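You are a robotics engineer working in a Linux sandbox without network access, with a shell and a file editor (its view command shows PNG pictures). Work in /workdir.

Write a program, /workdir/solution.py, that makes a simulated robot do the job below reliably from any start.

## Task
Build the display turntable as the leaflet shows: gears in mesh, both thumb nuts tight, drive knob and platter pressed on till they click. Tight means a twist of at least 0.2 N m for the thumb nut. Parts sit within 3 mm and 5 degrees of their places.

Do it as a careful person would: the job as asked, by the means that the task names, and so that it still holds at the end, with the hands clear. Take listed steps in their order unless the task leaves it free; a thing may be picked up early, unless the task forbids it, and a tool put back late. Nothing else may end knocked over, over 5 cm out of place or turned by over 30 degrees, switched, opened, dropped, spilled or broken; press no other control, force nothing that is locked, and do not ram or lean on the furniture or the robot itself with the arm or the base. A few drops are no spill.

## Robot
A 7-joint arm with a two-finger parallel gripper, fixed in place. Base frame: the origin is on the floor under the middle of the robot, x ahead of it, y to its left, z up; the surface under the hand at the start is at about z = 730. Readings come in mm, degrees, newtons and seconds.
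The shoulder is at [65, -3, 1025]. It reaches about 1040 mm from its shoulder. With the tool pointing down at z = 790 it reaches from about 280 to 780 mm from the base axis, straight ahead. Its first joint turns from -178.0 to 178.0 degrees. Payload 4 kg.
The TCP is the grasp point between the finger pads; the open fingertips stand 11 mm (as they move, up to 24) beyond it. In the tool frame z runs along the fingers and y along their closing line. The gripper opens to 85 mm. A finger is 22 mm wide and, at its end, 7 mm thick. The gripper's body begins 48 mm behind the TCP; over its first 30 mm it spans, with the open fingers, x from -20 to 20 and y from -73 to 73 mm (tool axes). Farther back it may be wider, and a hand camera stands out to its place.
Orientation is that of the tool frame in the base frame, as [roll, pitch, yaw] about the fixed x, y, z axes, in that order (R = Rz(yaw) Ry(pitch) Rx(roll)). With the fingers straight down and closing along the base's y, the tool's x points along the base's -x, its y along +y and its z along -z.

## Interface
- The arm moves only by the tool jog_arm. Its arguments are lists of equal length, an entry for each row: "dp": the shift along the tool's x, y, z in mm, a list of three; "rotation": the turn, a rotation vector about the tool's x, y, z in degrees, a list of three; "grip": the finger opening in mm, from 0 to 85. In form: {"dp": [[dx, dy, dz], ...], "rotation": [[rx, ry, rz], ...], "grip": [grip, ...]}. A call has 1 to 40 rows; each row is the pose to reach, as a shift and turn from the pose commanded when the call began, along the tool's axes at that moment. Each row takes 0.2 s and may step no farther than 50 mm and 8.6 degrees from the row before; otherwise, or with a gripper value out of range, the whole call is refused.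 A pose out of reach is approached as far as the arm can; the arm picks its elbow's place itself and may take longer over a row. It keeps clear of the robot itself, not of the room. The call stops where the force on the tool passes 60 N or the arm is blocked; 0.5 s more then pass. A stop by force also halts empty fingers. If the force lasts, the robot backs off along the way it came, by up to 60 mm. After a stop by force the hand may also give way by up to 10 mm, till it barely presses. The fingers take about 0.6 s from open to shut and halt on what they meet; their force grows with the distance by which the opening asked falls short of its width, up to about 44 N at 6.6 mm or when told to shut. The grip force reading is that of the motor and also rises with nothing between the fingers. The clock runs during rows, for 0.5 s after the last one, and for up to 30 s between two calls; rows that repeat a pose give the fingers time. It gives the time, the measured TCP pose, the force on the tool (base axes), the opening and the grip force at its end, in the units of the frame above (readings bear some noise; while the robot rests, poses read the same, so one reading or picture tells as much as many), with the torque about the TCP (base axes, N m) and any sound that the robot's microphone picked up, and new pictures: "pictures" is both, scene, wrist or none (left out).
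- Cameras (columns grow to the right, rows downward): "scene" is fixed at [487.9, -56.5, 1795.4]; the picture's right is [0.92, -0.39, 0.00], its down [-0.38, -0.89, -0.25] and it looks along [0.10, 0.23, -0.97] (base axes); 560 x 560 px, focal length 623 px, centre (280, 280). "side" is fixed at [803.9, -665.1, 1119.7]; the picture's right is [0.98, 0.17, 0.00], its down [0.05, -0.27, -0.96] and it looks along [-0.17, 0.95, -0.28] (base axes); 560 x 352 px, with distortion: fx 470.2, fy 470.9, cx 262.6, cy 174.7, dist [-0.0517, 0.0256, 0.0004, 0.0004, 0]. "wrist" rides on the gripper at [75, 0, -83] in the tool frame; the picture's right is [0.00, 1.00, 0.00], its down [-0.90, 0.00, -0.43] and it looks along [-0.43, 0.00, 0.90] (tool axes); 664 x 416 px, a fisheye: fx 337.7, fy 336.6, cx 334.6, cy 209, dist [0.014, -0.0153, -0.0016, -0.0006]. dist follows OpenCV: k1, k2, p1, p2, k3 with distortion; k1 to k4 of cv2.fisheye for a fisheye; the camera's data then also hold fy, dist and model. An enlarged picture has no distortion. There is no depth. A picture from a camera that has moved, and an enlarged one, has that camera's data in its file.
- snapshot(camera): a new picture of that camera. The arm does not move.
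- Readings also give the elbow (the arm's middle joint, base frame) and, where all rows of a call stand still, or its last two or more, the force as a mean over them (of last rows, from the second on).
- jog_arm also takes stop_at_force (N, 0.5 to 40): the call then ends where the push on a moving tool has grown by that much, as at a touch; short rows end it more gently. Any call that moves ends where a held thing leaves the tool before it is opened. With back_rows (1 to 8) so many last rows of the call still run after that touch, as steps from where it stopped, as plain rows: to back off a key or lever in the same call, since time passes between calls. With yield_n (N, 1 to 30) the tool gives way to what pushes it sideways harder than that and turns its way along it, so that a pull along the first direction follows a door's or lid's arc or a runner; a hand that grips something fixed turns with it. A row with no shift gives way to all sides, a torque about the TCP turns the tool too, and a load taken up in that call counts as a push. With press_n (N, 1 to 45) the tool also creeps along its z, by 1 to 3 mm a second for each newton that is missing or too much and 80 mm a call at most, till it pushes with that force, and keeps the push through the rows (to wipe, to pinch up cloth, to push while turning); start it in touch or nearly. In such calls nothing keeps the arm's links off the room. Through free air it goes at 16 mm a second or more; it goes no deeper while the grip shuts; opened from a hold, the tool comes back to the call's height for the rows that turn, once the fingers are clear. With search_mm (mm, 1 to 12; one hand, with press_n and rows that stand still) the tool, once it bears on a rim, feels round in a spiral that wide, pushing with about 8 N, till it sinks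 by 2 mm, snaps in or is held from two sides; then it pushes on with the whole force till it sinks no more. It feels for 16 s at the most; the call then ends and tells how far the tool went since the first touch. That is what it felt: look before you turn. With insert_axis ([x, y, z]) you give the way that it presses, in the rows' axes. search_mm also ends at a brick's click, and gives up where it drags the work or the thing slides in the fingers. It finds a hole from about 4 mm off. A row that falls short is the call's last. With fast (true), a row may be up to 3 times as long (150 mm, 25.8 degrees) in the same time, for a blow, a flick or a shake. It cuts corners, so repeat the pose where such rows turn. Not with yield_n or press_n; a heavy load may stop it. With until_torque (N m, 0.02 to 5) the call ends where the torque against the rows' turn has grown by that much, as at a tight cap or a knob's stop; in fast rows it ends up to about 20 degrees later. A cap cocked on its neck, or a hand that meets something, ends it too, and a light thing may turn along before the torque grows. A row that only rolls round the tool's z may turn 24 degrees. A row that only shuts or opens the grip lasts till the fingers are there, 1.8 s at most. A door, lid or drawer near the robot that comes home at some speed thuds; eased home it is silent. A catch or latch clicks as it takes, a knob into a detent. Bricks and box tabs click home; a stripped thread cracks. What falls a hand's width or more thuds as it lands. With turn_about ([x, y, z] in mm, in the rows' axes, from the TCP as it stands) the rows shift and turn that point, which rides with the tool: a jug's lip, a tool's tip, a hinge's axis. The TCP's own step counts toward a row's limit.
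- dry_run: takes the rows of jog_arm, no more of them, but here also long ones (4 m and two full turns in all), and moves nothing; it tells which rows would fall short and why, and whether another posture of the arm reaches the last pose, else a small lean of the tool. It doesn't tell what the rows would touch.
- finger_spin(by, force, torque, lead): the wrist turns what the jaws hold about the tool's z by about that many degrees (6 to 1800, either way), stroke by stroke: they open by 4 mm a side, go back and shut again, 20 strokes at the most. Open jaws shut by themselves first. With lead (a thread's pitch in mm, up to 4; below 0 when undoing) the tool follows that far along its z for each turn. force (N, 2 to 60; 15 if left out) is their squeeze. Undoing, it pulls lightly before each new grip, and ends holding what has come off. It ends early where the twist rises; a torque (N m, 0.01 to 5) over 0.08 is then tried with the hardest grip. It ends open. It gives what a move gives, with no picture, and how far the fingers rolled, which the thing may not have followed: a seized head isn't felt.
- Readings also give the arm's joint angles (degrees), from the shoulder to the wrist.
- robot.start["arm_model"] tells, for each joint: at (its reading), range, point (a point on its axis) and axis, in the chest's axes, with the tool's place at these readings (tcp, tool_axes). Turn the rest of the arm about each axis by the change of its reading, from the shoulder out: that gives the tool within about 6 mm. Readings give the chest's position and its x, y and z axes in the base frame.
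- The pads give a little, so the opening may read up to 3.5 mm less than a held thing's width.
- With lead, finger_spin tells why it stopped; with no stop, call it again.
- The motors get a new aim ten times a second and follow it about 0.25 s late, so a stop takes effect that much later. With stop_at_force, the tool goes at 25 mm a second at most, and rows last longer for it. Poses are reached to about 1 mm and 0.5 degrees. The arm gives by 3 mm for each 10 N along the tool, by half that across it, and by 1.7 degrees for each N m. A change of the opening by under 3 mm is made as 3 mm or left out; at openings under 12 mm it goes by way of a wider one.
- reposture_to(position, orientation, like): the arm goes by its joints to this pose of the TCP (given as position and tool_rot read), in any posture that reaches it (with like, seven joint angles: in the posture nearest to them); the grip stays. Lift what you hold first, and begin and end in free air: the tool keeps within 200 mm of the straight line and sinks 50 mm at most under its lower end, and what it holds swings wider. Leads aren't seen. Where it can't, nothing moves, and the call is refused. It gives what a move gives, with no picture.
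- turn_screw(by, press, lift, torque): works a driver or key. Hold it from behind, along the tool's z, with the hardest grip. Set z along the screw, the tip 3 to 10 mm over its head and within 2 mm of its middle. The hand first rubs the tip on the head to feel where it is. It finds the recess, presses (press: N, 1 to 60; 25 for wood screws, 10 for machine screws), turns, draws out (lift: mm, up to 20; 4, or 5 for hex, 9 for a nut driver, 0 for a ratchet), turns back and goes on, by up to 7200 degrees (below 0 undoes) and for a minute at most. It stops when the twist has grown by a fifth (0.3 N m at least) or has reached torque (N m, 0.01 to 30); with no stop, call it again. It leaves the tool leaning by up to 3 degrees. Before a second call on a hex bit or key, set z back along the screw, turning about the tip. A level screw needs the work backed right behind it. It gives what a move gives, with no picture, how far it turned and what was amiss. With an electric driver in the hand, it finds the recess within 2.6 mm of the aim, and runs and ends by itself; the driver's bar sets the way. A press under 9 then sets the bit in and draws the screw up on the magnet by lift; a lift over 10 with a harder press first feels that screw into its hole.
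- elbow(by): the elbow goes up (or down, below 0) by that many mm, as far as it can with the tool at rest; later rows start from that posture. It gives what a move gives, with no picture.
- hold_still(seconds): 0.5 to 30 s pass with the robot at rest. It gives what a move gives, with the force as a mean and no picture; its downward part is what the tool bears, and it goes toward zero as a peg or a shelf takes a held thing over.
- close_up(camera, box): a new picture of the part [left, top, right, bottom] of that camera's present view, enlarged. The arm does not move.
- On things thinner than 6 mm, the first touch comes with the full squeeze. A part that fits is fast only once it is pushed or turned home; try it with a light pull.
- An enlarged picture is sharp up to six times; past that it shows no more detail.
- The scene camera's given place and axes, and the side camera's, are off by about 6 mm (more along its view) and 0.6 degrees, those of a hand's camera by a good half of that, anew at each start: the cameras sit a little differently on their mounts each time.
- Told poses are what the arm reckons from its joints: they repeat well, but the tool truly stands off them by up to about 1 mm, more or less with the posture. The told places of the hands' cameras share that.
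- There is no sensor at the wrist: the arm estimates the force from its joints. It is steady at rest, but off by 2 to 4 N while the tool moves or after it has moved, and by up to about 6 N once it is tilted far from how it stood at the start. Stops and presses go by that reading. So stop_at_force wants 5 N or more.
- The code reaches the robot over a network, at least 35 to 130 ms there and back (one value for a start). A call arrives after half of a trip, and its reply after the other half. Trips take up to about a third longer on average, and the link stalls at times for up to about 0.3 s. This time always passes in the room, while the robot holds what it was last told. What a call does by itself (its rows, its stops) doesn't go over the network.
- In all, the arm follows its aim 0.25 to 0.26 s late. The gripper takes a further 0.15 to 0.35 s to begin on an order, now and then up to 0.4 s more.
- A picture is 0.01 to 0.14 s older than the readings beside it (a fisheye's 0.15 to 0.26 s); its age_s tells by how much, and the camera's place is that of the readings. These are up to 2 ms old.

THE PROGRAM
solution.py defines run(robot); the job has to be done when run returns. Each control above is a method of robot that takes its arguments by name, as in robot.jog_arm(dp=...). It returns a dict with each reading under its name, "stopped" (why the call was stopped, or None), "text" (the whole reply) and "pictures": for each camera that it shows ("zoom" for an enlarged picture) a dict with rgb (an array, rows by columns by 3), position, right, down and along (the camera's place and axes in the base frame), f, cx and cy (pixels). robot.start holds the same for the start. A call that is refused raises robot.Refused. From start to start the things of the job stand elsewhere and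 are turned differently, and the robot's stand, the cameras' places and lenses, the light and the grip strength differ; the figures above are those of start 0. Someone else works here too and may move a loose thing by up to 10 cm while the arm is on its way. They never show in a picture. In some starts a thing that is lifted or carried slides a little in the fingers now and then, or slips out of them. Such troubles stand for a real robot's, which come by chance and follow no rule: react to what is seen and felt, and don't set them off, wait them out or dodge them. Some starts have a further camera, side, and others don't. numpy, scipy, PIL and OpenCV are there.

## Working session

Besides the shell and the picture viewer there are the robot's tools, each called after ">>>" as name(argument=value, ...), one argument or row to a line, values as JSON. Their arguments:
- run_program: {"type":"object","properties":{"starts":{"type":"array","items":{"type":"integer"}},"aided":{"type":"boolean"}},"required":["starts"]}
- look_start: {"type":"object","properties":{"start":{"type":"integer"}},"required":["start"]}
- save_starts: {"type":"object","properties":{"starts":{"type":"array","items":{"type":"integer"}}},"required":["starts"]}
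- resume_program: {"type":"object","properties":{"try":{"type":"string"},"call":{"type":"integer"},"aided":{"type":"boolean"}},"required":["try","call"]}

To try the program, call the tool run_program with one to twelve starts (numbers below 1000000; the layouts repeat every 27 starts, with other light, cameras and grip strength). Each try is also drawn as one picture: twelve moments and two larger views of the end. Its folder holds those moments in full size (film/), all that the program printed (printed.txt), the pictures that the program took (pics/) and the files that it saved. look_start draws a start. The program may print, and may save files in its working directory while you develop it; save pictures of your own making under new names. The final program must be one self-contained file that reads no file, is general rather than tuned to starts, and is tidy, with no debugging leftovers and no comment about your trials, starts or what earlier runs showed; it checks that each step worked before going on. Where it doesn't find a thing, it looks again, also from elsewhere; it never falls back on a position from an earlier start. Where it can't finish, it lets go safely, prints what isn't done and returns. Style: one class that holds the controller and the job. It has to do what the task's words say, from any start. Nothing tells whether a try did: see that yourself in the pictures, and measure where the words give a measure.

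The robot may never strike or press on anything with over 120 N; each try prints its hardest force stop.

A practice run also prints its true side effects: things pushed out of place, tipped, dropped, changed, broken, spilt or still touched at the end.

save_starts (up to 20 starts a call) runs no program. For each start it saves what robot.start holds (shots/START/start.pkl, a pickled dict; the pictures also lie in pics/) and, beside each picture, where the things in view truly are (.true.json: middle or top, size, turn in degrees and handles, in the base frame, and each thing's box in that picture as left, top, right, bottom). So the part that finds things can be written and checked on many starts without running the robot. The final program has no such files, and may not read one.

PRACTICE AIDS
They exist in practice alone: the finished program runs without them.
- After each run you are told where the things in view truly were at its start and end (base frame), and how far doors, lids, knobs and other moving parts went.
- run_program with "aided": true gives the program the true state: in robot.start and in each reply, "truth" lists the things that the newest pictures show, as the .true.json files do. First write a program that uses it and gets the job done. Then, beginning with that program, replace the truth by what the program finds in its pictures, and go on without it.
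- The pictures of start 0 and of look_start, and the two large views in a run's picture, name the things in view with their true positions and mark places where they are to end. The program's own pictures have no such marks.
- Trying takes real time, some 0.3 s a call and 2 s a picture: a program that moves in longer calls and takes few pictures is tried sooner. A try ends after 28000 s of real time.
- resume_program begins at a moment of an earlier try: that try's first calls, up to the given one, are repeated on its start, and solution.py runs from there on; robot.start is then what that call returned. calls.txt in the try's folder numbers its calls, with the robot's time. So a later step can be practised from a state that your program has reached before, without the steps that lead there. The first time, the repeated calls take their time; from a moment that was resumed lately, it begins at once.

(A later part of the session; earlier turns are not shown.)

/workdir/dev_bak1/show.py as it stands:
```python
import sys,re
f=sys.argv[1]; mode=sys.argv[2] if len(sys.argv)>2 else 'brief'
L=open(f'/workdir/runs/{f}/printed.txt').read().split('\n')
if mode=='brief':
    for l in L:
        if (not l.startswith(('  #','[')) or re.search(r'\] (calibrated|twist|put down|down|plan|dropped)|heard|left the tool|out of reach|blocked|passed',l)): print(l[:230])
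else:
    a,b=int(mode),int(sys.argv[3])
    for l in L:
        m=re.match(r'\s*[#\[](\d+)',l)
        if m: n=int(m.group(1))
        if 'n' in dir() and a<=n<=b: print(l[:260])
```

```bash
cd /workdir; sed -n 471,923p dev/p4_robot.py; cat dev/devhook.py dev/mk.sh dev/res.sh dev/resume.py dev/ed.py
```

```text
    # ------------------------------------------------------------ picking up and putting down

    def grasp_pose(self, body, option):
        """The tool, so turned, placed where its pads cover the most of the grip; None if they cannot."""
        width, *ends = option.grip
        tip, middle = finger_reach(width), carry(option.pose, (option.along, 0, np.mean(ends)))
        axis = option.pose[:3, 2] @ option.tool[:3, :3]
        offsets = np.array(list(product(np.arange(-14.0, 14.5), [0], tip + np.arange(-20, 6, 0.25))))
        origins = middle - carry(option.tool, offsets)
        corners = carry(option.tool, list(product((-11, 11), (-width / 2 - 15, width / 2 + 15), (tip, tip - 35))))
        free = origins[:, 2] + corners[:, 2].min() > max(self.mat[2, 3], lowest(body, option.pose)) + 1.5
        ledges = [(radius, z) for _, radius, *zs in body.drums if radius > width / 2 + 0.5 for z in zs]
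        for radius, z in ledges + ([] if option.slant else [(width, ends[0])]):
            chord = np.linspace(-1, 1, 11) * np.sqrt(radius ** 2 - width ** 2 / 4)
            points = offsets[:, None] + axis * (z - np.mean(ends)) + np.outer(chord, np.cross((0, 1, 0), axis))
            free &= ~((np.abs(points[..., 0]) < 12.7) & (points[..., 2] < tip + 1.7)).any(axis=1)
        band = offsets[:, None] + np.outer(np.linspace(*ends, 25) - np.mean(ends), axis)
        cover = ((np.abs(band[..., 0]) < 10) & (band[..., 2] < tip - 2 * abs(axis[0]))).mean(axis=1) * free
        best = np.argmax(cover - 0.002 * norm(offsets - (0, 0, tip - 10), axis=1))
        return shifted(option.tool, origins[best]) if cover[best] * np.ptp(ends) > 4 else None

    def grasp_options(self, thing, keep):
        """The ways to close the fingers square to the part's axis, at any slant to it; the handiest first."""
        body, bearing, options = SHAPES[thing.kind], self.bearing(thing.pose[:3, 3]), []
        angles = np.array([(0, 0), (180, 0)] if body.lines else list(product(
            np.arange(0, 360, 7.5), [slant for slant in range(-176, 181, 4) if abs(slant) != 4])))
        for pose in [thing.pose] + [flipped(body, thing.pose)] * (thing.kind == 'spacer'):
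            axis = pose[:3, 2]
            closing = pose[:3, 1] if body.lines else unit(np.cross(axis, level(bearing) if abs(axis[2]) > 0.9 else UP))
            turns = (Rotation.from_matrix(np.column_stack([np.cross(closing, axis), closing, axis]))
                     * Rotation.from_euler('ZY', angles * (1, -1), degrees=True))
            tools = turns.as_matrix() * (1, -1, -1)
            yaws = 2 * np.degrees(np.arctan2(*turns.as_quat()[:, 2:].T))
            rises, slants = np.degrees(np.arcsin(np.clip(tools[:, 2], -1, 1))), angles[:, 1]
            costs = ((np.abs(slants) + np.abs(rises[:, 1])) / 6 + 4 * (slants != 0) + 3 * (rises[:, 0] < -10)
                     + np.abs(wrap(yaws - bearing)) / 60)
            if keep is not None:
                costs += np.degrees(Rotation.from_matrix(keep.tool[:3, :3].T @ tools).magnitude()) / 15
            spans = norm(middle_of(body, pose) - tools[..., 2] * self.hand_length - self.shoulder, axis=1)
            for i in np.flatnonzero((rises[:, 2] < -10) & (rises[:, 0] > -47) & (spans < self.arm_length + 25)):
                tool = np.eye(4)
                tool[:3, :3] = tools[i]
                options += [SimpleNamespace(cost=costs[i] + 5 * rank + bool(along) * 12 + abs(along) / 30, pose=pose,
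                                            tool=tool, slant=slants[i], grip=grip, along=along)
                            for rank, grip in enumerate(body.grips)
                            for along in (range(-105, 106, 15) if body.lines else (0,))]
        return sorted(options, key=lambda option: option.cost)

    def plan_grasp(self, thing, keep=None):
        """The best free grasp, near the one to keep; along the part's axis if there is room. None if there is none."""
        body, best = SHAPES[thing.kind], None
        for option in self.grasp_options(thing, keep):
            if best is not None and option.cost > best.cost:
                break
            grasp = self.grasp_pose(body, option)
            if grasp is None:
                continue
            yaw, lean = yaw_and_lean(grasp)
            near = shifted(grasp, 32 * (UP if tilt_of(option.pose) < 25 else -grasp[:3, 2]))
            above = hand_pose(grasp[:3, 3] + UP * (80 - norm(lean) / 3) - grasp[:3, 2] * norm(lean) * 0.7,
                              yaw, unit(lean) * min(norm(lean), 55))
            for spare in (16, 9) if self.reachable(grasp) and self.reachable(above) else ():
                opening = option.grip[0] + spare
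                gap = self.clearance([grasp, near, above], opening, but=thing)
                cost = option.cost + 0.3 * max(0, 16 - gap) + 2 * max(0, 6 - gap) + (16 - spare) / 5
                if gap > 1.5 and (best is None or cost < best.cost):
                    best = SimpleNamespace(**{**vars(option), 'cost': cost}, grasp=grasp, near=near, above=above,
                                           opening=opening, gap=gap)
        return best

    def plan_push(self, thing):
        """Where the shut fingers go down beside the part, and the push from there that leaves it the most room."""
        body, balls, best = SHAPES[thing.kind], hand_balls(0), None
        hull, middle, backs = carry(thing.pose, body.hull), middle_of(body, thing.pose), np.arange(0, 150, 2)
        for way in circle(1, 12) @ upright((0, 0, 0), heading(thing.pose[:3, 0]))[:3, :3].T:
            rooms = [np.min([distance_to(*obstacle, hull + way * PUSH * share) for obstacle in self.obstacles(thing)], axis=0)
                     for share in (0, 0.2, 0.5, 1)]
            if np.min(rooms) < min(rooms[0].min() - 1, 2) or beyond_mat(self.mat, middle + way * PUSH).max() > -20:
                continue
            for turn, z in product(range(0, 360, 90), np.arange(self.mat[2, 3] + 2.5, hull[:, 2].max() - 3, 2)):
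                pose = hand_pose((*middle[:2], z + finger_reach(0)), heading(way) + turn)
                points = carry(pose, balls[:, :3]) - way * backs[:, None, None]
                gaps = distance_to(body, thing.pose, points.reshape(-1, 3)).reshape(len(backs), -1) - balls[:, 3]
                start = shifted(pose, -way * (backs[gaps.min(axis=1) < 2.5].max(initial=0) + 2))
                poses = [shifted(start, by) for by in (UP * 70, UP * 20, *np.outer(np.linspace(0, PUSH, 6), way))]
                gap = self.clearance(poses, 0, but=thing) if all(map(self.reachable, poses)) else 0
                merit = np.minimum(rooms[-1], 30).mean() + min(gap, 4) - (z - self.mat[2, 3]) / 3
                if gap > 1 and (best is None or merit > best[0]):
                    best = merit, start, way * PUSH
        if best is None:
            self.lose(thing)
            raise RuntimeError(f'there is no way to get at the {thing.kind}')
        return best[1:]

    def push_clear(self, thing):
        """Pushes the part gently away from what hems it in."""
        start, push = self.plan_push(thing)
        self.note('plan push', thing.kind, thing.pose, start, push)
        self.travel(shifted(start, UP * 30), 0)
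        self.lose(thing)
        if self.feel_to(start, 3):
            self.feel_to(shifted(start, push), 3)
        self.line_to(self.aloft(shifted(self.aim, -push / 10)), 10)

    def choose(self, kind):
        """The part to take next and its grasp: one of the kind, or a neighbour that is in its way.

        A part that leaves no room for the fingers is pushed into the open first.
        """
        for _ in range(4):
            if self.missing(kind):
                self.search(kind)
            things = sorted((thing for thing in self.loose if thing.kind == kind),
                            key=lambda thing: norm(thing.pose[:3, 3] - self.shoulder))
            if not things:
                raise LookupError(f'the {kind} is not to be found')
            for thing in things:
                if plan := self.plan_grasp(thing):
                    return thing, plan
            for other in [other for other in self.loose if other.kind != kind]:
                self.forget(other)
                blocks = self.plan_grasp(things[0]) is not None
                self.loose.append(other)
                if blocks and (plan := self.plan_grasp(other)):
                    return other, plan
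            self.push_clear(things[0])
        raise RuntimeError(f'there is no free grasp on the {kind}')

    def approach(self, thing, plan):
        """Takes the hand over the part and looks at it and its neighbours anew; gives the grasp, if there is one."""
        self.note('plan', thing.kind, thing.pose, plan.grasp, plan.slant, plan.gap, plan.opening)
        self.travel(plan.above, plan.opening)
        poses = [thing.pose] + resting_poses(SHAPES[thing.kind], thing.pose, self.mat)
        pose = self.measure_part(thing.kind, poses, 12, thing)
        if pose is None:
            self.lose(thing)
        else:
            thing.pose = pose
        self.look_around(thing.pose[:3, 3], 130,
                         [kind for kind in SHAPES if any(step.kind == kind for step in STEPS[len(self.done):])])
        return self.plan_grasp(thing, plan) if any(other is thing for other in self.loose) else None

    def pick(self, thing, plan):
        """Picks up the part; from the base it pulls no harder than a loose part needs."""
        kind, width = thing.kind, plan.grip[0]
        if norm(rotation_of(inverse(self.aim) @ plan.above)) > 8:
            self.travel(plan.above)
        self.line_to(plan.near, rest=0, grip=plan.opening)
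        if not self.feel_to(plan.grasp, 4):
            if norm((self.tool - plan.grasp)[:3, 3]) > 3:
                raise RuntimeError(f'the fingers have met something at the {kind}')
            self.line_to(shifted(self.aim, UP))
        self.set_grip(0)
        if not -4.5 < self.reply['opening'] - width < 2.5:
            self.set_grip(plan.opening)
            raise RuntimeError(f'the fingers have not closed on the {kind}')
        self.held = SimpleNamespace(kind=kind, width=width, pose=inverse(self.tool) @ plan.pose)
        self.held.pose = shifted(self.held.pose, -carry(self.held.pose, UP * np.mean(plan.grip[1:])) * (0, 1, 0))
        self.forget(thing)
        start, lifted = self.aim, shifted(self.aim, UP * 25)
        guard = {'stop_at_force': 9} if lowest(SHAPES[kind], plan.pose) > self.mat[2, 3] + 8 else {}
        if not self.jog(self.path(start, [lifted], 8) + self.path(lifted, [plan.above]) + [plan.above] * 2, **guard):
            self.line_to(start, 5)
            self.let_go()
            raise RuntimeError(f'the {kind} is stuck')
        self.measure_held()

    def holding(self, point, yaw):
        """The tool pose that has the held part upright with its foot at the point, turned to yaw."""
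        return upright(point, yaw) @ inverse(self.held.pose)

    def part_yaw(self, hand_yaw):
        """The yaw of the held part, upright, when the hand's camera is towards hand_yaw."""
        return hand_yaw - yaw_and_lean(inverse(self.held.pose))[0]

    def let_go(self, spare=9.0):
        """Takes the load off the held part, opens the fingers and rises clear of it."""
        width, self.lost_at[self.held.kind] = self.held.width, self.tool[:3, 3]
        self.line_to(self.tool, rest=1)
        self.held = None
        self.set_grip(width + spare)
        self.line_to(self.aloft(shifted(self.aim, UP * 30)), 15, rest=0)

    def lowered(self, yaw, tilt):
        """The tool pose, with that yaw and lean, at which the held part touches down about the origin."""
        tool = hand_pose((0, 0, 0), yaw, lean_towards(yaw, tilt))
        hull = carry(tool @ self.held.pose, SHAPES[self.held.kind].hull)
        return shifted(tool, -np.r_[hull[:, :2].mean(axis=0), hull[:, 2].min()])

    def plan_put_down(self):
        """The tool pose that sets the held part on a free place of the mat where it is easy to take anew.

        The part stands there if the hand can lean so far that it rights itself; else it lies on its side.
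        """
        body, standing, opening = SHAPES[self.held.kind], lean_to_stand(self.held.pose), self.held.width + 16
        balls = np.array([ball for ball in hand_balls(opening) if ball[3] > 8])
        for off in (*np.arange(0, body.rights_from, 7), *body.topples[:1]):
            tilt = standing - np.sign(standing) * off
            if (carry(self.lowered(0, tilt), balls[:, :3])[:, 2] - balls[:, 3]).min() > 4.5:
                break
        lying, best = off > body.rights_from, None
        margin = (body.radius, body.width) if body.lines else body.radius + 20
        places = level_grid(self.mat, MAT_HALF - margin, 25.0).reshape(-1, 3)
        costs = np.abs(norm(places - self.shoulder, axis=1) - 690) / 30 + norm(places - self.tool[:3, 3], axis=1) / 60
        for place, cost in zip(places[np.argsort(costs)], np.sort(costs)):
            bearing = self.bearing(place)
            for yaw in heading(self.mat[:3, 0]) + np.array([0, 180]) if body.lines else bearing + np.arange(-150, 151, 30):
                worth = -cost - abs(wrap(yaw - bearing)) / 45
                if best is not None and worth + 25 < best[0]:
                    continue
                goal = shifted(self.lowered(yaw, tilt), place)
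                toward = heading(-(goal @ self.held.pose)[:3, 2]) if lying else yaw if body.lines else bearing
                again = hand_pose(place + UP * 35, toward, lean_towards(toward, 50 * lying))
                if all(map(self.reachable, (goal, shifted(goal, UP * 80), again, shifted(again, UP * 90)))):
                    gap = min(self.clearance([goal], opening, ground=False),
                              self.clearance([again], body.width + 16, cargo=False, ground=False))
                    if gap > 4 and (best is None or worth + min(gap, 25) > best[0]):
                        best = worth + min(gap, 25), goal
        if best is None:
            raise RuntimeError(f'there is no free place for the {self.held.kind}')
        return best[1]

    def put_down(self):
        goal, kind, body = self.plan_put_down(), self.held.kind, SHAPES[self.held.kind]
        self.travel(shifted(goal, UP * 30))
        self.feel_to(shifted(goal, -UP * 2), 2)
        pose = self.tool @ self.held.pose
        self.note('put down', pose)
        if tilt_of(pose) < body.rights_from + 5:
            pose = upright((*pose[:2, 3], self.mat[2, 3]), heading(pose[:3, 0]))
        self.let_go(16)
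        self.loose.append(SimpleNamespace(kind=kind, pose=pose))

    def fetch(self, kind):
        """Ends with a part of the kind square in the fingers; one that had to be taken otherwise is taken anew."""
        for _ in range(8):
            if self.held is not None:
                self.put_down()
            thing, plan = self.choose(kind)
            plan = self.approach(thing, plan)
            if plan is not None:
                self.pick(thing, plan)
                if (thing.kind == kind and self.held.width == SHAPES[kind].width and not plan.along
                        and tilt_of(frame(rotation=(180, 0, 0)) @ self.held.pose) < 6):
                    return
        raise RuntimeError(f'the {kind} does not come to sit square in the fingers')

    # ------------------------------------------------------------ building

    def place_of(self, step, z):
        return carry(self.base, (step.x, 0, z))

    def stand_off(self, step, yaw):
        """The tool pose short of the step's place from which the camera sees that place past the held part."""
        body = SHAPES[step.kind]
        over = self.holding(self.place_of(step, max(FLY_HEIGHT, step.mouth + 20)), yaw)
        back = level(self.facing()) * 55 if body.lines else level(yaw_and_lean(over)[0]) * max(55, body.radius + 20)
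        return shifted(over, -back)

    def plan_insertion(self, step):
        """The yaw of the held part at which the hand has the most room to set it on and let it go."""
        body = SHAPES[step.kind]
        if body.lines:
            return heading(self.base[:3, 0])
        best = None
        for turn in range(-105, 106, 15):
            yaw = self.part_yaw(self.facing() + turn)
            poses = [self.holding(self.place_of(step, z), yaw) for z in (step.seat, step.mouth + 20)]
            poses.append(self.stand_off(step, yaw))
            if all(self.reachable(pose, 3) for pose in poses):
                merit = min(self.clearance(poses, body.width + 9, cargo=False), 6) - abs(turn) / 40
                if best is None or merit > best[0]:
                    best = merit, yaw
        if best is None:
            raise RuntimeError(f'the place of the {step.kind} is out of reach')
        return best[1]

    def meshing_yaw(self, step, view, yaw):
        """The yaw nearest to the given one at which the held gear's teeth fall between its neighbour's."""
        teeth = SHAPES[step.kind].teeth
        if not teeth or not self.fitted:
            return yaw
        mate, line = self.fitted[-1], heading(self.base[:3, 0])
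        phase, clarity = tooth_phase(view, SHAPES[mate.kind], upright(self.place_of(mate, mate.seat)))
        self.note('mate', phase, clarity)
        meshed = line + 180 / teeth - (phase - line - 180) * SHAPES[mate.kind].teeth / teeth
        return yaw + wrap(meshed - yaw, 360 / teeth) if clarity > 0.3 else yaw

    def height_of_held(self):
        return carry(inverse(self.base) @ self.tool, self.held.pose[:3, 3])[2]

    def set_on(self, step):
        """Lowers the held part onto its pin, post or shaft till it rests there.

        Stopped at the mouth, it is tried a little aside; caught on the way down, it is stirred and a gear is turned.
        """
        body, yaw = SHAPES[step.kind], self.plan_insertion(step)
        self.travel(self.stand_off(step, yaw))
        self.measure_held()
        view = self.measure_base(step)
        yaw = heading(self.base[:3, 0]) if body.lines else self.meshing_yaw(step, view, yaw)
        self.line_to(self.holding(self.place_of(step, max(FLY_HEIGHT - 8, step.mouth + 12)), yaw), rest=0)
        self.line_to(self.holding(self.place_of(step, step.mouth + 6), yaw), 10, rest=3)
        self.measure_held()
        self.note('hover', inverse(self.base) @ self.tool @ self.held.pose)
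        self.clicked = False
        z, aside, jams = step.mouth + 6, np.zeros(3), 0
        for nudge in (*circle(1.3, 4), *circle(2.4, 6)):
            heights = np.r_[np.arange(z, step.rest - 2.5, -1.5), [step.rest - 2.5] * 3]
            poses = [self.holding(self.place_of(step, height) + aside, yaw) for height in heights]
            self.line_to(poses[0])
            self.jog(poses[1:], stop_at_force=9)
            self.note('down', inverse(self.base) @ self.tool @ self.held.pose)
            if step.rest + 1.8 <= self.height_of_held() < step.mouth - 3:
                self.jog([self.aim] * 3, press_n=9, search_mm=3)
                self.aim, jams = self.tool.copy(), jams + 1
                yaw += 110 / body.teeth if body.teeth else 0
                self.note('down searched', inverse(self.base) @ self.tool @ self.held.pose)
            else:
                aside = nudge
            if self.height_of_held() < step.rest + 1.8:
                return
            if jams == 5:
                break
            z = self.height_of_held() + 3
        raise RuntimeError(f'the {step.kind} does not go on')

    def press_home(self, step):
        """Presses the held part straight down till it clicks."""
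        start, idle = self.tool.copy(), self.reply['force'][2]
        for _ in range(20):
            if self.clicked or self.reply['force'][2] - idle > MOST_PUSH - 5:
                break
            drift = (self.tool - start)[:3, 3] * (1, 1, 0)
            self.line_to(shifted(self.aim, -drift - UP * 2.5), 1.5)
        self.line_to(shifted(start, UP * (self.tool - start)[2, 3]), 5)
        if not self.clicked:
            raise RuntimeError(f'the {step.kind} has not clicked')

    def height_in_place(self, step):
        """Looks at the part's place, if need be from more sides; gives the height of its foot if it sits there.

        A part that lies there amiss is noted as a loose part.
        """
        others, place, amiss = [other for other in self.fitted if other is not step], self.place_of(step, step.seat), []
        self.loose = [thing for thing in self.loose if thing.kind != step.kind or norm((thing.pose[:3, 3] - place)[:2]) > 9]
        heights = sorted({step.seat, step.rest, (step.seat + step.rest) / 2, step.seat + 7, step.mouth})
        for turn in (0, 60):
            self.fitted = others + [step]
            try:
                if not turn or not self.go_and_face(place, 200, self.facing() + turn):
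                    self.travel(self.aloft(hand_pose(self.place_of(step, 70) - level(self.facing()) * 45, self.facing())))
            finally:
                self.fitted = others
            pose = self.measure_part(step.kind, [self.base @ frame((step.x, 0, z)) for z in heights], 3)
            if pose is not None:
                x, y, z = carry(inverse(self.base), pose[:3, 3])
                if (np.hypot(x - step.x, y) < 2.5 and step.seat - 2.5 < z < step.rest + 2.5 and tilt_of(pose) < 10
                        and (self.clicked or step.kind not in PUSH_FITS)):
                    self.fitted.append(step)
                    return z
                amiss = [SimpleNamespace(kind=step.kind, pose=pose)]
        self.loose += amiss
        return None

    def twist_on_nut(self):
        """Grips the nut and turns it on a little; gives the twist that this takes."""
        opening = self.grip
        self.set_grip(0)
        before = self.reply['torque'][2]
        self.jog([self.aim @ upright((0, 0, 0), turn) for turn in (1, 2, 3, 4, 4)])
        during = self.reply['torque'][2]
        self.set_grip(opening)
        return during - (before + self.reply['torque'][2]) / 2

    def tighten(self, step, height):
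        """Spins the nut down its post from that height till it is tight."""
        width = SHAPES[step.kind].width

        def around_nut(yaw, lift=0.0):
            return hand_pose(self.place_of(step, max(height, step.seat) + 3.3 + finger_reach(width) + lift), yaw)

        self.travel(around_nut(self.facing(), 25), width + 10)
        if not self.feel_to(around_nut(self.facing()), 4):
            raise RuntimeError('the fingers have met something at the thumb nut')
        for _ in range(7):
            reply = self.read(self.robot.finger_spin(by=1800, torque=NUT_TWIST, lead=0.8 * THREAD_PITCH))
            self.aim, self.grip = self.tool.copy(), reply['opening']
            height -= reply['fingers rolled'] / 360 * THREAD_PITCH
            if reply['stopped'] or height < step.seat:
                twist = self.twist_on_nut()
                self.note('twist', twist, height)
                if twist > LEAST_NUT_TWIST:
                    return
            self.line_to(around_nut(yaw_and_lean(self.aim)[0]))
        raise RuntimeError('the thumb nut does not get tight')

    def carry_out(self, step):
        """Gets the step's part onto its place and fastens it there."""
        self.clicked = False
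        for attempt in range(ATTEMPTS):
            try:
                height = self.height_in_place(step) if attempt and self.held is None else None
                if height is None:
                    self.fetch(step.kind)
                    self.set_on(step)
                    if step.kind in PUSH_FITS:
                        self.press_home(step)
                    self.let_go()
                    height = self.height_in_place(step)
                if height is not None and step.kind == 'thumb nut':
                    self.tighten(step, height)
                    self.line_to(self.aloft(self.aim), 15, rest=0)
                    height = self.height_in_place(step)
                if height is None or height > step.seat + 2.5:
                    raise RuntimeError(f'the {step.kind} does not sit in its place')
                self.lost_at.pop(step.kind, None)
                self.done.append(step)
                return
            except RuntimeError as trouble:
                print(f'{trouble}; trying again')
                self.note('TROUBLE', trouble)
                self.line_to(self.aloft(self.aim), 10)
        raise RuntimeError(f'giving up on the {step.kind}')

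    def withdraw(self):
        """Puts down what the hand still holds and takes the hand clear of everything."""
        if self.held is not None:
            self.put_down()
        if self.base is not None:
            self.line_to(self.aloft(self.aim), 15, rest=0)
            self.travel(hand_pose(carry(self.mat, (0, -170, 200)), self.bearing(self.mat[:3, 3])))

    def assemble(self):
        self.get_bearings()
        self.measure_leaflet()
        self.survey(self.mat_places(), SURVEY_VIEWS[:1])
        for step in STEPS:
            self.carry_out(step)

    def build(self):
        for stage in (self.assemble, self.withdraw):
            try:
                stage()
            except (RuntimeError, LookupError, self.robot.Refused) as trouble:
                print(f'Stopped: {trouble}.')
        undone = [step.kind for step in STEPS[len(self.done):]]
        print('Not done: ' + ', '.join(undone) if undone else 'The turntable is built.')


def run(robot):
    TurntableBuilder(robot).build()


_LOG = open('log.txt', 'w', buffering=1)
def _fmt(x):
    if isinstance(x, SimpleNamespace) and hasattr(x, 'support'):
        return f'<{_fmt(x.pose)} sup {x.support:.2f} n {x.count}>'
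    if isinstance(x, np.ndarray) and x.shape == (4, 4):
        z = x[:3, 2] * np.sign(x[2, 2])
        return f'({x[0,3]:.2f} {x[1,3]:.2f} {x[2,3]:.2f} | yaw {heading(x[:3,0]):.2f} tip {np.degrees(z[0]):.2f} {np.degrees(z[1]):.2f})'
    if isinstance(x, (float, np.floating)): return f'{x:.2f}'
    if isinstance(x, np.ndarray): return str(np.round(x.astype(float), 2 if np.abs(x).max() < 30 else 0).tolist())
    return str(x)
_STD = ('clock','position','tool_rot','force','torque','opening','grasp_force','joint angles','elbow','chest position','chest axes','mean force',"joints allow a turn about the tool's z of",'stops so far','strokes')
class _Spy:
    def __init__(s, robot):
        s._r = robot; s.start = robot.start; s.Refused = robot.Refused; s.n = 0; s.truth = robot.start.get('truth')
    def __getattr__(s, name):
        def call(**kw):
            r = getattr(s._r, name)(**kw); s.n += 1; s.last = r.get('pictures')
            if r.get('truth'): s.truth = r['truth']
            if 'position' in r:
                extra = [l[:70] for l in r['text'].split('\n') if l.split(':')[0] not in _STD]
                opt = {k: (len(v) if k == 'dp' else v[-1] if k == 'grip' else v) for k, v in kw.items() if k != 'rotation'}
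                print(f"  #{s.n} {name} {' '.join(f'{k}={_fmt(v)}' for k, v in opt.items())} -> {r['position']} F{r['force']} Tz{r['torque'][2]} w{r['opening']} q{np.round(r['joint angles']).astype(int).tolist()} t{r['clock']}", extra or '', file=_LOG)
            return r
        return call
def _note(self, *a): print(f'[{self.robot.n}]', *[_fmt(x) for x in a], file=_LOG)
TurntableBuilder.note = _note
def run(robot):
    TurntableBuilder(_Spy(robot)).build()
#!/bin/bash
cd /workdir; cat dev/p1_shapes.py dev/p2_vision.py dev/p3_find.py dev/p4_robot.py dev/devhook.py "$@" > solution.py; python3 -m py_compile solution.py && python3 -m pyflakes solution.py 2>/dev/null | grep -v redefinition
#!/bin/bash
# res.sh RUN K COUNT [extra]
cd /workdir; sed -i "s/^RUN, K = .*/RUN, K = '$1', $2/; s/^COUNT = .*/COUNT = $3/" dev/resume.py
sed 's/^DROP = .*/DROP = ()/' dev/inject2.py > /tmp/inj.py; shift 3; dev/mk.sh /tmp/inj.py dev/resume.py "$@"

RUN, K = '024_start6', 4
def restore(robot):
    import json, pickle, glob
    L = open(f'/workdir/runs/{RUN}/log.txt').read()
    shots = pickle.load(open('/workdir/shots/19/start.pkl', 'rb'))
    robot.start.setdefault('arm_model', shots['arm_model'])
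    robot.start.setdefault('pictures', {})
    b = TurntableBuilder(_Spy(robot))
    b.lenses = {c: {**json.load(open(f'/workdir/runs/{RUN}/pics/000_{c}.json')), 'rgb': cv2.imread(f'/workdir/runs/{RUN}/pics/000_{c}.png')[..., ::-1].copy()} for c in ('wrist', 'scene')}
    P = r'\((\S+) (\S+) (\S+) \| yaw (\S+) .*?\)'
    def pose(g): return upright([float(x) for x in g[:3]], float(g[3]))
    g = re.search(r'calibrated ' + P + r' (\[.*?\]) ' + P, L).groups()
    b.corrections['wrist'], b.base = frame([float(x) for x in g[:3]], eval(g[4])), pose(g[5:])
    guess = pose(re.findall(r'find base scene <' + P, L)[-1])
    b.mat = shifted(pose(re.findall(r'bench ' + P, L)[-1]), (b.base - guess)[:3, 3]); b.mat[2, 3] = b.base[2, 3]
    b.leaflet = pose(re.search(r'\] leaflet <' + P, L).groups())
    b.fitted, b.done, b.grip = STEPS[:K], STEPS[:K], min(85.0, robot.start["opening"])
    return b
def run(robot):
    b = restore(robot)
    b.survey(b.mat_places(), SURVEY_VIEWS[:1])
    for step in STEPS[K:K + COUNT]:
        b.carry_out(step)
COUNT = 2
def sub(path, old, new):
    s=open(path).read(); assert s.count(old)==1, (path, old[:70], s.count(old))
    open(path,'w').write(s.replace(old,new))
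def between(path, start, end, new):
    s=open(path).read(); assert s.count(start)==1, (start, s.count(start)); a=s.index(start); b=s.index(end,a+1)
    open(path,'w').write(s[:a]+new+s[b:])
p1,p2,p3,p4=['/workdir/dev/'+f for f in ('p1_shapes.py','p2_vision.py','p3_find.py','p4_robot.py')]
```

```bash
cd /workdir; cat dev/t15.py dev/t17.py dev/t12.py dev/t14.py dev/lib.py dev/show.py
```

```text
"""likeness of parts measured in place"""
import re,glob,sys,collections,numpy as np
sys.path.insert(0,'/workdir/dev')
from lib import *
D=collections.defaultdict(list)
for f in sorted(glob.glob('/workdir/runs/0[23]*/log.txt')+glob.glob('/workdir/runs/019*/log.txt')):
    L=open(f).read(); P = r'\((\S+) (\S+) (\S+) \| yaw (\S+) .*?\)'
    g=re.search(r'calibrated ' + P + r' (\[.*?\]) ' + P, L)
    if not g or (sys.argv[1:] and not any(a in f for a in sys.argv[1:])): continue
    g=g.groups(); base=upright([float(x) for x in g[5:8]],float(g[8]))
    for m in re.finditer(r'\[(\d+)\] part (.*?) <\((\S+) (\S+) (\S+) \| yaw \S+ tip (\S+) (\S+)\) sup (\S+) n (\d+)> (\S+) (\S+)',L):
        p=carry(inverse(base),[float(x) for x in m.group(3,4,5)]); kind=m.group(2)
        for s in STEPS:
            if s.kind==kind and np.hypot(p[0]-s.x,p[1])<6 and p[2]>8: D[kind].append((float(m.group(11)),float(m.group(8)),float(m.group(10)),round(p[2]-s.seat,1),round(float(np.hypot(p[0]-s.x,p[1])),1),f.split('/')[3],m.group(1)))
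for k,v in D.items():
    v.sort(); ok=[x for x in v if x[0]>=0.66]
    print(k,len(v),'| accepted: like pct',np.percentile([x[0] for x in ok],[0,5,50]).round(2),'dz',np.percentile([x[3] for x in ok],[0,5,50,95,100]).round(1),'dxy',np.percentile([x[4] for x in ok],[50,95,100]).round(1))
    print('    near:',[(x[0],x[2],float(x[3]),x[5],x[6]) for x in v if 0.42<x[0]<0.72])
"""bar model variants on logged close-ups"""
import sys; sys.path.insert(0,'/workdir/dev')
from t12 import *
import copy
def tipped(x,y,z,yaw,a,c):
    zz=np.radians([a,c,0.]); zz[2]=np.sqrt(max(1e-6,1-zz[0]**2-zz[1]**2))
    return frame((x,y,z),swing(UP,zz))@upright((0,0,0),yaw)
A=copy.copy(SHAPES['bridge bar']); A.lines=outline(118,16,9,0.5); A.rings=[r for r in A.rings if r[2]==9]
B=copy.copy(A); B.lines=A.lines+outline(118,16,0,0.5); B.rings=A.rings+[(x,r,0) for x,r,_ in A.rings]
C=copy.copy(B); C.rings=A.rings
for run in sorted(glob.glob('/workdir/runs/032_*')):
    run=run.split('/')[-1]; L=open(f'/workdir/runs/{run}/log.txt').read(); out=[]
    for m in list(re.finditer(r'\[(\d+)\] (part|held) bridge bar <\((\S+) (\S+) (\S+) \| yaw (\S+) tip (\S+) (\S+)\) sup (\S+)',L))[:9]:
        call=int(m.group(1)); pose=tipped(*map(float,m.groups()[2:8]))
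        v,base,mat=view_for(run,call,5); w=float(re.findall(r' w(\S+) q',L[:m.start()])[-1])
        v.screens[-1]=(hand_shape(w),v.screens[-1][1])
        if m.group(2)=='held': v.screens=v.screens[-1:]
        z=carry(inverse(base),pose[:3,3])[2]
        if m.group(2)=='part' and z>20: pose=base@frame((0,0,35))
        r=[best_fit(v,b,[pose],3) for b in (A,B,C)]
        pts=carry(r[0].pose,np.linspace((-110,0,7),(110,0,7),12)+np.outer(np.arange(12)%2*2-1,(0,10,0)))
        share=(colour_is('wood',sample(v.smooth,project(v,pts)[None])[0])&in_sight(v,pts)).mean()
        out.append(f"{m.group(2)[0]}{z:.0f}:"+'/'.join(f'{s.support:.2f}' for s in r)+f' c{share:.1f}'+(' dz'+'/'.join(f'{(s.pose-pose)[2,3]:.1f}' for s in r) if m.group(2)=='part' and z>20 else ''))
    print(run,' | '.join(out))
"""rank of the true fallen part among the candidates in the first search pictures"""
import sys; sys.path.insert(0,'/workdir/dev')
from lib import *
from pic import mapping
def state(run):
    L=open(f'/workdir/runs/{run}/log.txt').read()
    P = r'\((\S+) (\S+) (\S+) \| yaw (\S+) .*?\)'
    def pose(g): return upright([float(x) for x in g[:3]], float(g[3]))
    g = re.search(r'calibrated ' + P + r' (\[.*?\]) ' + P, L).groups()
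    base=pose(g[5:]); guess = pose(re.findall(r'find base scene <' + P, L)[-1])
    mat = shifted(pose(re.findall(r'bench ' + P, L)[-1]), (base - guess)[:3, 3]); mat[2, 3] = base[2, 3]
    return base,mat,pose(re.search(r'\] leaflet <' + P, L).groups())
def view_for(run,call,k):
    base,mat,leaflet=state(run); v=view_at(run,call)
    tool=v.told@inverse(CAMERA_POSE)
    v.screens=[(assembly(STEPS[:k]),base),(LEAFLET_SOLIDS, leaflet @ frame(rotation=(-LEAFLET_LEAN, 0, 0))), (ROOM, mat),(hand_shape(85),tool)]
    return v,base,mat
if __name__=='__main__':
  for call in (193,211):
    v,base,mat=view_for('031_start9',call,6); body=SHAPES['thumb nut']
    g=upright((560,147,mat[2,3]),heading(mat[:3,0]))
    t=time.time(); c=spot(v,body,g,(220,220),True); print(time.time()-t)
    c=[(m,p) for m,p in c if colour_share(v,body,p)>0.4]
    for m,p in c[:10]: print(round(float(m),2),np.round(middle_of(body,p)),round(tilt_of(p)))
import sys; sys.path.insert(0,'/workdir/dev')
import pickle,os,json,re,time
os.chdir('/tmp')
exec(open('/workdir/solution.py').read())
def world(run,k):
    class R: start=pickle.load(open(f'/workdir/shots/19/start.pkl','rb')); n=0
    b=TurntableBuilder(R())
    L=open(f'/workdir/runs/{run}/log.txt').read()
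    P = r'\((\S+) (\S+) (\S+) \| yaw (\S+) .*?\)'
    def pose(g): return upright([float(x) for x in g[:3]], float(g[3]))
    g = re.search(r'calibrated ' + P + r' (\[.*?\]) ' + P, L).groups()
    b.base=pose(g[5:]); guess = pose(re.findall(r'find base scene <' + P, L)[-1])
    b.mat = shifted(pose(re.findall(r'bench ' + P, L)[-1]), (b.base - guess)[:3, 3]); b.mat[2, 3] = b.base[2, 3]
    b.leaflet=pose(re.search(r'\] leaflet <' + P, L).groups()); b.fitted=STEPS[:k]; b.done=STEPS[:k]
    return b
def tipped(x,y,z,yaw,a,c):
    zz=np.radians([a,c,0.]); zz[2]=np.sqrt(1-zz[0]**2-zz[1]**2)
    return frame((x,y,z),swing(UP,zz))@upright((0,0,0),yaw)
if __name__=='__main__':
    b=world('032_start45',10); print(b.shoulder,b.arm_length,b.hand_length)
    t=SimpleNamespace(kind='model mount',pose=tipped(1001.78,298.25,732.26,-44.8,4.47,-4.59)); b.loose=[t]
    body=SHAPES[t.kind]; n=0
    for o in b.grasp_options(t,None):
        g=b.grasp_pose(body,o)
        if g is None: continue
        lean=norm(yaw_and_lean(o.tool)[1])
        near = shifted(g, 32 * UP); above = shifted(g, UP * (80 - lean / 3) - g[:3, 2] * lean * 0.7)
        sp=norm(b.reach_to(g))
        if sp<b.arm_length+5:
            gaps=[b.clearance([p],o.grip[0]+9,but=t) for p in (g,near,above)]
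            if min(gaps)>-12: print(o.grip[0],o.slant,'roll',round(b.roll_of(g)),'lean',round(lean),'spare',round(b.arm_length-sp),b.reachable(g),b.reachable(above),np.round(gaps,1))
import json,glob,pickle,sys,time
import numpy as np
_src=''.join(open(f'/workdir/dev/{f}').read() for f in ('p1_shapes.py','p2_vision.py','p3_find.py') if glob.glob(f'/workdir/dev/{f}'))
exec(compile(_src,'lib','exec'))
def start(s): return pickle.load(open(f'/workdir/shots/{s}/start.pkl','rb'))
def truth(s):
    T={}
    for f in glob.glob(f'/workdir/shots/{s}/pics/000_*.true.json'):
        for t in json.load(open(f))['things']: T[(t['name'],tuple(t['centre']))]=t
    return list(T.values())
from PIL import Image
def load(path, corr=np.eye(4)):
    j=json.load(open(path.replace('.png','.json'))); j['rgb']=np.array(Image.open(path).convert('RGB'))
    return make_view(j,corr)
def overlay(v, items, zoom=1):
    im=cv2.resize(v.rgb,None,fx=zoom,fy=zoom,interpolation=cv2.INTER_CUBIC).copy()
    for body,pose in items:
        e=edge_points(v,body,pose)
        for p in e.pixel: cv2.circle(im,tuple(int(round(c*16)) for c in (p+0.5)*zoom-0.5),16,(255,0,255),-1,cv2.LINE_AA,4)
    return im
def sheet(ims,out,cols=3,size=500):
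    ims=[cv2.resize(i,(size,int(size*i.shape[0]/i.shape[1])),interpolation=cv2.INTER_AREA) for i in ims]
    h=max(i.shape[0] for i in ims); M=np.zeros((h*((len(ims)+cols-1)//cols),size*cols,3),np.uint8)
    for k,i in enumerate(ims): M[k//cols*h:k//cols*h+i.shape[0],k%cols*size:(k%cols+1)*size]=i
    Image.fromarray(M).save(out)
import re
from pic import picture
def corr(run):
    m=re.search(r'calibrated \((\S+) (\S+) (\S+) \|.*?\) \[(\S+), (\S+), (\S+)\]',open(f'/workdir/runs/{run}/log.txt').read()); v=[float(x) for x in m.groups()]
    return frame(v[:3],v[3:])
def view_at(run,call): return make_view(picture(run,call),corr(run))
def overlay2(v,body,pose,size=400):
    z=size/v.rgb.shape[1]; im=cv2.resize(v.rgb,None,fx=z,fy=z,interpolation=cv2.INTER_AREA).copy()
    e=edge_points(v,body,pose); match_edges(v,e,0.6); ok=(np.abs(e.offset)<np.maximum(0.25,0.9/e.scale))&(e.strength>2.5)
    for p,k in zip(e.pixel,ok): cv2.circle(im,tuple(int(round(c*16)) for c in (p+0.5)*z-0.5),14,(0,255,0) if k else (255,0,255),-1,cv2.LINE_AA,4)
    return im
import sys,re
f=sys.argv[1]; mode=sys.argv[2] if len(sys.argv)>2 else 'brief'
L=open(f'/workdir/runs/{f}/log.txt').read().split('\n')
if mode=='brief':
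    for l in L:
        if (not l.startswith(('  #','[')) or re.search(r'\] (TROUBLE|calibrated|twist|put down|down|plan|dropped|   truth)|heard|left the tool|out of reach|blocked|passed',l)): print(l[:230])
else:
    a,b=int(mode),int(sys.argv[3])
    for l in L:
        m=re.match(r'\s*[#\[](\d+)',l)
        if m: n=int(m.group(1))
        if 'n' in dir() and a<=n<=b: print(l[:260])
```

```bash
cd /workdir; python3 dev/show.py 032_start35 185 260 | cut -c1-230 | head -120
```

```text
  #186 jog_arm dp=3 grip=48.00 -> [402.6, 366.2, 789.7] F[0.5, -1.8, 0.1] Tz0.06 w48.3 q[31, 47, -25, 93, 25, 46, 53] t355.5 
  #187 jog_arm dp=11 grip=48.00 stop_at_force=9 -> [402.8, 366.6, 758.1] F[0.0, -2.2, 0.2] Tz0.17 w48.3 q[32, 50, -24, 94, 27, 42, 52] t358.3 
  #188 jog_arm dp=3 grip=0.00 -> [402.9, 366.7, 758.3] F[0.3, -2.1, 0.3] Tz0.09 w31.9 q[32, 50, -24, 94, 27, 42, 52] t359.9 
  #189 jog_arm dp=8 grip=0.00 -> [403.4, 366.1, 838.1] F[-0.2, -0.4, -0.2] Tz-0.15 w31.9 q[30, 42, -28, 91, 23, 52, 55] t362.2 
[190] held bridge bar <(403.78 365.76 812.07 | yaw 120.78 tip 0.05 -0.09) sup 1.00 n 152> (-0.62 0.20 26.02 | yaw 0.02 tip -0.20 0.10) (-0.24 0.01 25.99 | yaw 0.02 tip -0.20 0.10)
  #191 jog_arm dp=29 grip=0.00 -> [497.4, 359.6, 836.3] F[-0.7, -1.3, -0.1] Tz0.05 w31.9 q[48, 46, 15, 77, -13, 58, -73] t368.8 
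[192] held bridge bar <(496.96 359.92 806.19 | yaw -42.57 tip 0.07 0.07) sup 1.00 n 161> (-0.64 0.07 30.10 | yaw -0.13 tip -0.20 0.10) (-0.62 0.20 26.02 | yaw 0.02 tip -0.20 0.10)
[193] base <(534.32 401.01 732.62 | yaw -42.80 tip 0.00 0.00) sup 0.88 n 495>
  #194 jog_arm dp=3 grip=0.00 -> [534.4, 400.7, 832.4] F[-0.2, -1.0, 0.1] Tz-0.03 w31.9 q[47, 54, 15, 63, -13, 66, -75] t370.7 
  #195 jog_arm dp=4 grip=0.00 -> [534.8, 400.8, 826.5] F[-1.0, -0.5, 0.3] Tz0.04 w0.0 q[47, 54, 15, 63, -13, 65, -75] t371.5 ['stopped in row 2: the held thing left the tool; the commanded pose is ']
[195] TROUBLE the bridge bar has slipped out of the fingers
  #196 jog_arm dp=3 grip=85.00 -> [534.7, 400.7, 826.1] F[-1.1, -0.7, 0.3] Tz0.04 w85.1 q[47, 54, 15, 63, -13, 65, -75] t373.5 
  #197 jog_arm dp=16 grip=85.00 -> [504.2, 368.2, 821.1] F[0.2, -0.4, -1.2] Tz0.08 w85.1 q[36, 49, -7, 75, 7, 56, 3] t377.4 
[198] part bridge bar <(531.02 402.24 790.76 | yaw -42.76 tip 0.00 0.00) sup 0.48 n 194> 0.71 0.23
  #199 jog_arm dp=12 grip=85.00 -> [543.3, 371.8, 879.2] F[-0.3, -0.2, 0.5] Tz0.02 w85.1 q[28, 51, -22, 62, 18, 70, 59] t380.7 
[200] part bridge bar <(535.36 400.58 774.14 | yaw -42.96 tip 0.00 0.00) sup 0.54 n 167> 0.79 0.29
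  #201 jog_arm dp=13 grip=85.00 -> [523.6, 390.8, 912.5] F[0.7, -1.1, 1.9] Tz-0.12 w85.1 q[37, 47, -7, 60, 6, 73, -3] t384.2 
[203] glance 1 <(583.97 454.18 730.27 | yaw 132.82 tip 42.03 38.94) sup 1.00 n 24> [587.0, 457.0, 730.0] 89.96 0.83
[204] glance 1 <(579.40 455.07 765.31 | yaw 132.84 tip 42.01 38.96) sup 1.00 n 24> [583.0, 458.0, 765.0] 89.98 1.00
[205] glance 1 <(589.52 446.88 741.27 | yaw 132.82 tip -42.03 -38.94) sup 1.00 n 24> [593.0, 450.0, 741.0] 90.06 1.00
[206] glance 1 <(613.41 401.03 801.72 | yaw 136.20 tip 39.66 41.35) sup 0.64 n 127> [617.0, 404.0, 802.0] 89.33 0.67
[207] glance 1 <(634.60 385.38 772.60 | yaw -47.02 tip 26.26 37.28) sup 0.59 n 194> [637.0, 388.0, 775.0] 52.74 0.42
  #208 jog_arm dp=11 grip=85.00 -> [582.3, 408.4, 826.0] F[-0.6, -0.6, -0.5] Tz0.11 w85.1 q[26, 58, -19, 56, 8, 63, 37] t419.3 
[209] glance 2 <(569.00 465.84 748.78 | yaw 132.85 tip -41.74 -38.75) sup 0.99 n 157> [572.0, 469.0, 748.0] 96.27 0.92
[209] plan push bridge bar (569.00 465.84 748.78 | yaw 132.85 tip -41.74 -38.75) (482.50 565.65 785.31 | yaw -47.15 tip 0.00 0.00) [31.0, -33.0, 0.0]
[209] TROUBLE there is no free way for the hand
  #210 jog_arm dp=3 grip=85.00 -> [582.3, 408.4, 826.0] F[-0.6, -0.6, -0.6] Tz0.1 w85.1 q[26, 58, -19, 56, 8, 63, 37] t428.6 
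  #211 jog_arm dp=9 grip=85.00 -> [503.9, 368.1, 821.7] F[-0.2, -1.4, 1.6] Tz0.02 w85.1 q[36, 49, -7, 75, 7, 57, 3] t431.0 
[212] part bridge bar <(534.73 399.92 769.14 | yaw -42.96 tip 0.82 2.03) sup 0.61 n 150> 0.88 0.37
  #213 jog_arm dp=12 grip=85.00 -> [543.6, 371.5, 878.7] F[-0.2, -0.7, 1.0] Tz-0.11 w85.1 q[28, 51, -22, 62, 18, 70, 58] t434.3 
[214] part bridge bar <(536.11 400.68 774.10 | yaw -42.84 tip 0.00 0.00) sup 0.49 n 161> 0.71 0.24
[214] plan push bridge bar (569.00 465.84 748.78 | yaw 132.85 tip -41.74 -38.75) (482.50 565.65 785.31 | yaw -47.15 tip 0.00 0.00) [31.0, -33.0, 0.0]
[214] TROUBLE there is no free way for the hand
  #215 jog_arm dp=3 grip=85.00 -> [543.6, 371.6, 878.8] F[-0.2, -0.7, 1.0] Tz-0.12 w85.1 q[28, 51, -22, 62, 18, 70, 58] t436.4 
  #216 jog_arm dp=12 grip=85.00 -> [503.2, 367.9, 821.6] F[0.2, 0.3, 0.6] Tz0.02 w85.1 q[35, 49, -8, 75, 7, 57, 3] t439.4 
[217] part bridge bar <(534.68 400.87 774.81 | yaw -43.01 tip 0.00 0.00) sup 0.56 n 170> 0.88 0.31
  #218 jog_arm dp=12 grip=85.00 -> [543.5, 371.5, 880.2] F[-0.4, -0.1, 0.1] Tz-0.02 w85.1 q[28, 51, -23, 62, 18, 71, 59] t442.8 
[219] part bridge bar <(535.57 400.79 774.17 | yaw -43.19 tip 0.00 0.00) sup 0.53 n 164> 0.75 0.28
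[219] plan push bridge bar (569.00 465.84 748.78 | yaw 132.85 tip -41.74 -38.75) (482.50 565.65 785.31 | yaw -47.15 tip 0.00 0.00) [31.0, -33.0, 0.0]
[219] TROUBLE there is no free way for the hand
  #220 jog_arm dp=3 grip=85.00 -> [543.5, 371.5, 880.1] F[-0.4, -0.1, 0.1] Tz-0.03 w85.1 q[28, 51, -23, 62, 18, 71, 59] t444.8 
  #221 jog_arm dp=12 grip=85.00 -> [503.8, 367.6, 822.2] F[0.3, 0.0, 0.5] Tz-0.01 w85.1 q[35, 48, -8, 75, 7, 56, 3] t447.8 
[222] part bridge bar <(534.08 401.79 774.34 | yaw -42.76 tip 0.00 0.00) sup 0.49 n 158> 0.88 0.24
  #223 jog_arm dp=12 grip=85.00 -> [543.6, 371.8, 879.3] F[-0.8, -0.8, 0.3] Tz-0.07 w85.1 q[28, 51, -23, 62, 19, 71, 58] t451.1 
[224] part bridge bar <(534.55 400.42 772.51 | yaw -43.16 tip 2.12 2.75) sup 0.61 n 162> 0.92 0.37
[224] plan push bridge bar (569.00 465.84 748.78 | yaw 132.85 tip -41.74 -38.75) (482.50 565.65 785.31 | yaw -47.15 tip 0.00 0.00) [31.0, -33.0, 0.0]
[224] TROUBLE there is no free way for the hand
  #225 jog_arm dp=3 grip=85.00 -> [543.6, 371.8, 879.3] F[-0.8, -0.9, 0.3] Tz-0.07 w85.1 q[28, 51, -23, 62, 19, 71, 58] t453.1 
  #226 jog_arm dp=12 grip=85.00 -> [504.3, 368.2, 821.5] F[-0.7, -0.7, 0.7] Tz0.2 w85.1 q[35, 49, -8, 75, 7, 57, 3] t456.1 
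[227] part bridge bar <(531.51 400.41 774.50 | yaw -43.88 tip 0.00 0.00) sup 0.54 n 159> 0.83 0.29
  #228 jog_arm dp=12 grip=85.00 -> [543.7, 371.8, 879.5] F[0.1, -1.7, -0.4] Tz0.04 w85.1 q[28, 51, -23, 61, 19, 71, 58] t459.5 
[229] part bridge bar <(534.56 400.83 768.05 | yaw -42.82 tip 0.00 0.00) sup 0.49 n 162> 0.88 0.24
[229] plan push bridge bar (569.00 465.84 748.78 | yaw 132.85 tip -41.74 -38.75) (482.50 565.65 785.31 | yaw -47.15 tip 0.00 0.00) [31.0, -33.0, 0.0]
[229] TROUBLE there is no free way for the hand
  #230 jog_arm dp=3 grip=85.00 -> [543.6, 371.8, 879.5] F[0.2, -1.7, -0.4] Tz0.05 w85.1 q[28, 51, -23, 61, 19, 71, 58] t461.4 
  #231 jog_arm dp=12 grip=85.00 -> [503.8, 368.6, 821.5] F[-0.5, 0.2, 0.0] Tz-0.11 w85.1 q[35, 49, -8, 75, 7, 57, 3] t464.4 
[232] part bridge bar <(531.51 402.79 790.70 | yaw -43.25 tip 0.00 0.00) sup 0.50 n 194> 0.75 0.25
  #233 jog_arm dp=12 grip=85.00 -> [543.1, 371.3, 879.5] F[-0.7, -0.7, -0.5] Tz-0.04 w85.1 q[27, 51, -23, 62, 19, 70, 58] t467.8 
[234] part bridge bar <(535.98 400.63 774.28 | yaw -42.79 tip 0.00 0.00) sup 0.54 n 164> 0.88 0.29
[234] plan push bridge bar (569.00 465.84 748.78 | yaw 132.85 tip -41.74 -38.75) (482.50 565.65 785.31 | yaw -47.15 tip 0.00 0.00) [31.0, -33.0, 0.0]
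[234] TROUBLE there is no free way for the hand
  #235 jog_arm dp=3 grip=85.00 -> [543.1, 371.3, 879.5] F[-0.7, -0.7, -0.6] Tz-0.04 w85.1 q[27, 51, -23, 62, 19, 70, 58] t469.7 
  #236 jog_arm dp=1 grip=85.00 -> [543.1, 371.3, 879.5] F[-0.7, -0.7, -0.6] Tz-0.04 w85.1 q[27, 51, -23, 62, 19, 70, 58] t470.5 
  #237 jog_arm dp=13 grip=85.00 -> [449.6, 301.4, 932.4] F[-0.3, -1.0, -0.4] Tz0.08 w85.1 q[32, 31, -9, 87, 5, 63, -2] t473.8 
```

```bash
cd /workdir; python3 dev/pic.py 032_start35 3 500 202 203 204 205 206 209; cat dev/pic.py
```

```text
100 100
"""pic.py RUN cols size call call ... -> /tmp/m.png"""
import sys,glob,os,json,numpy as np
from PIL import Image
def mapping(run):
    d=f'/workdir/runs/{run}'
    calls=[int(l.split()[0]) for l in open(d+'/calls.txt') if l.split()[-1] in('snapshot','close_up')]
    files=sorted((f for f in glob.glob(d+'/pics/*.png') if not os.path.basename(f).startswith('000')),key=lambda f:int(os.path.basename(f).split('_')[0]))
    return dict(zip(calls,files)),len(calls),len(files)
def picture(run,call):
    f=mapping(run)[0][call]; p=json.load(open(f[:-4]+'.json')); p['rgb']=np.array(Image.open(f).convert('RGB')); return p
if __name__=='__main__':
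    from mont import mont
    m,a,b=mapping(sys.argv[1]); print(a,b)
    mont([m[int(c)] for c in sys.argv[4:]],'/tmp/m.png',int(sys.argv[2]),int(sys.argv[3]))
```

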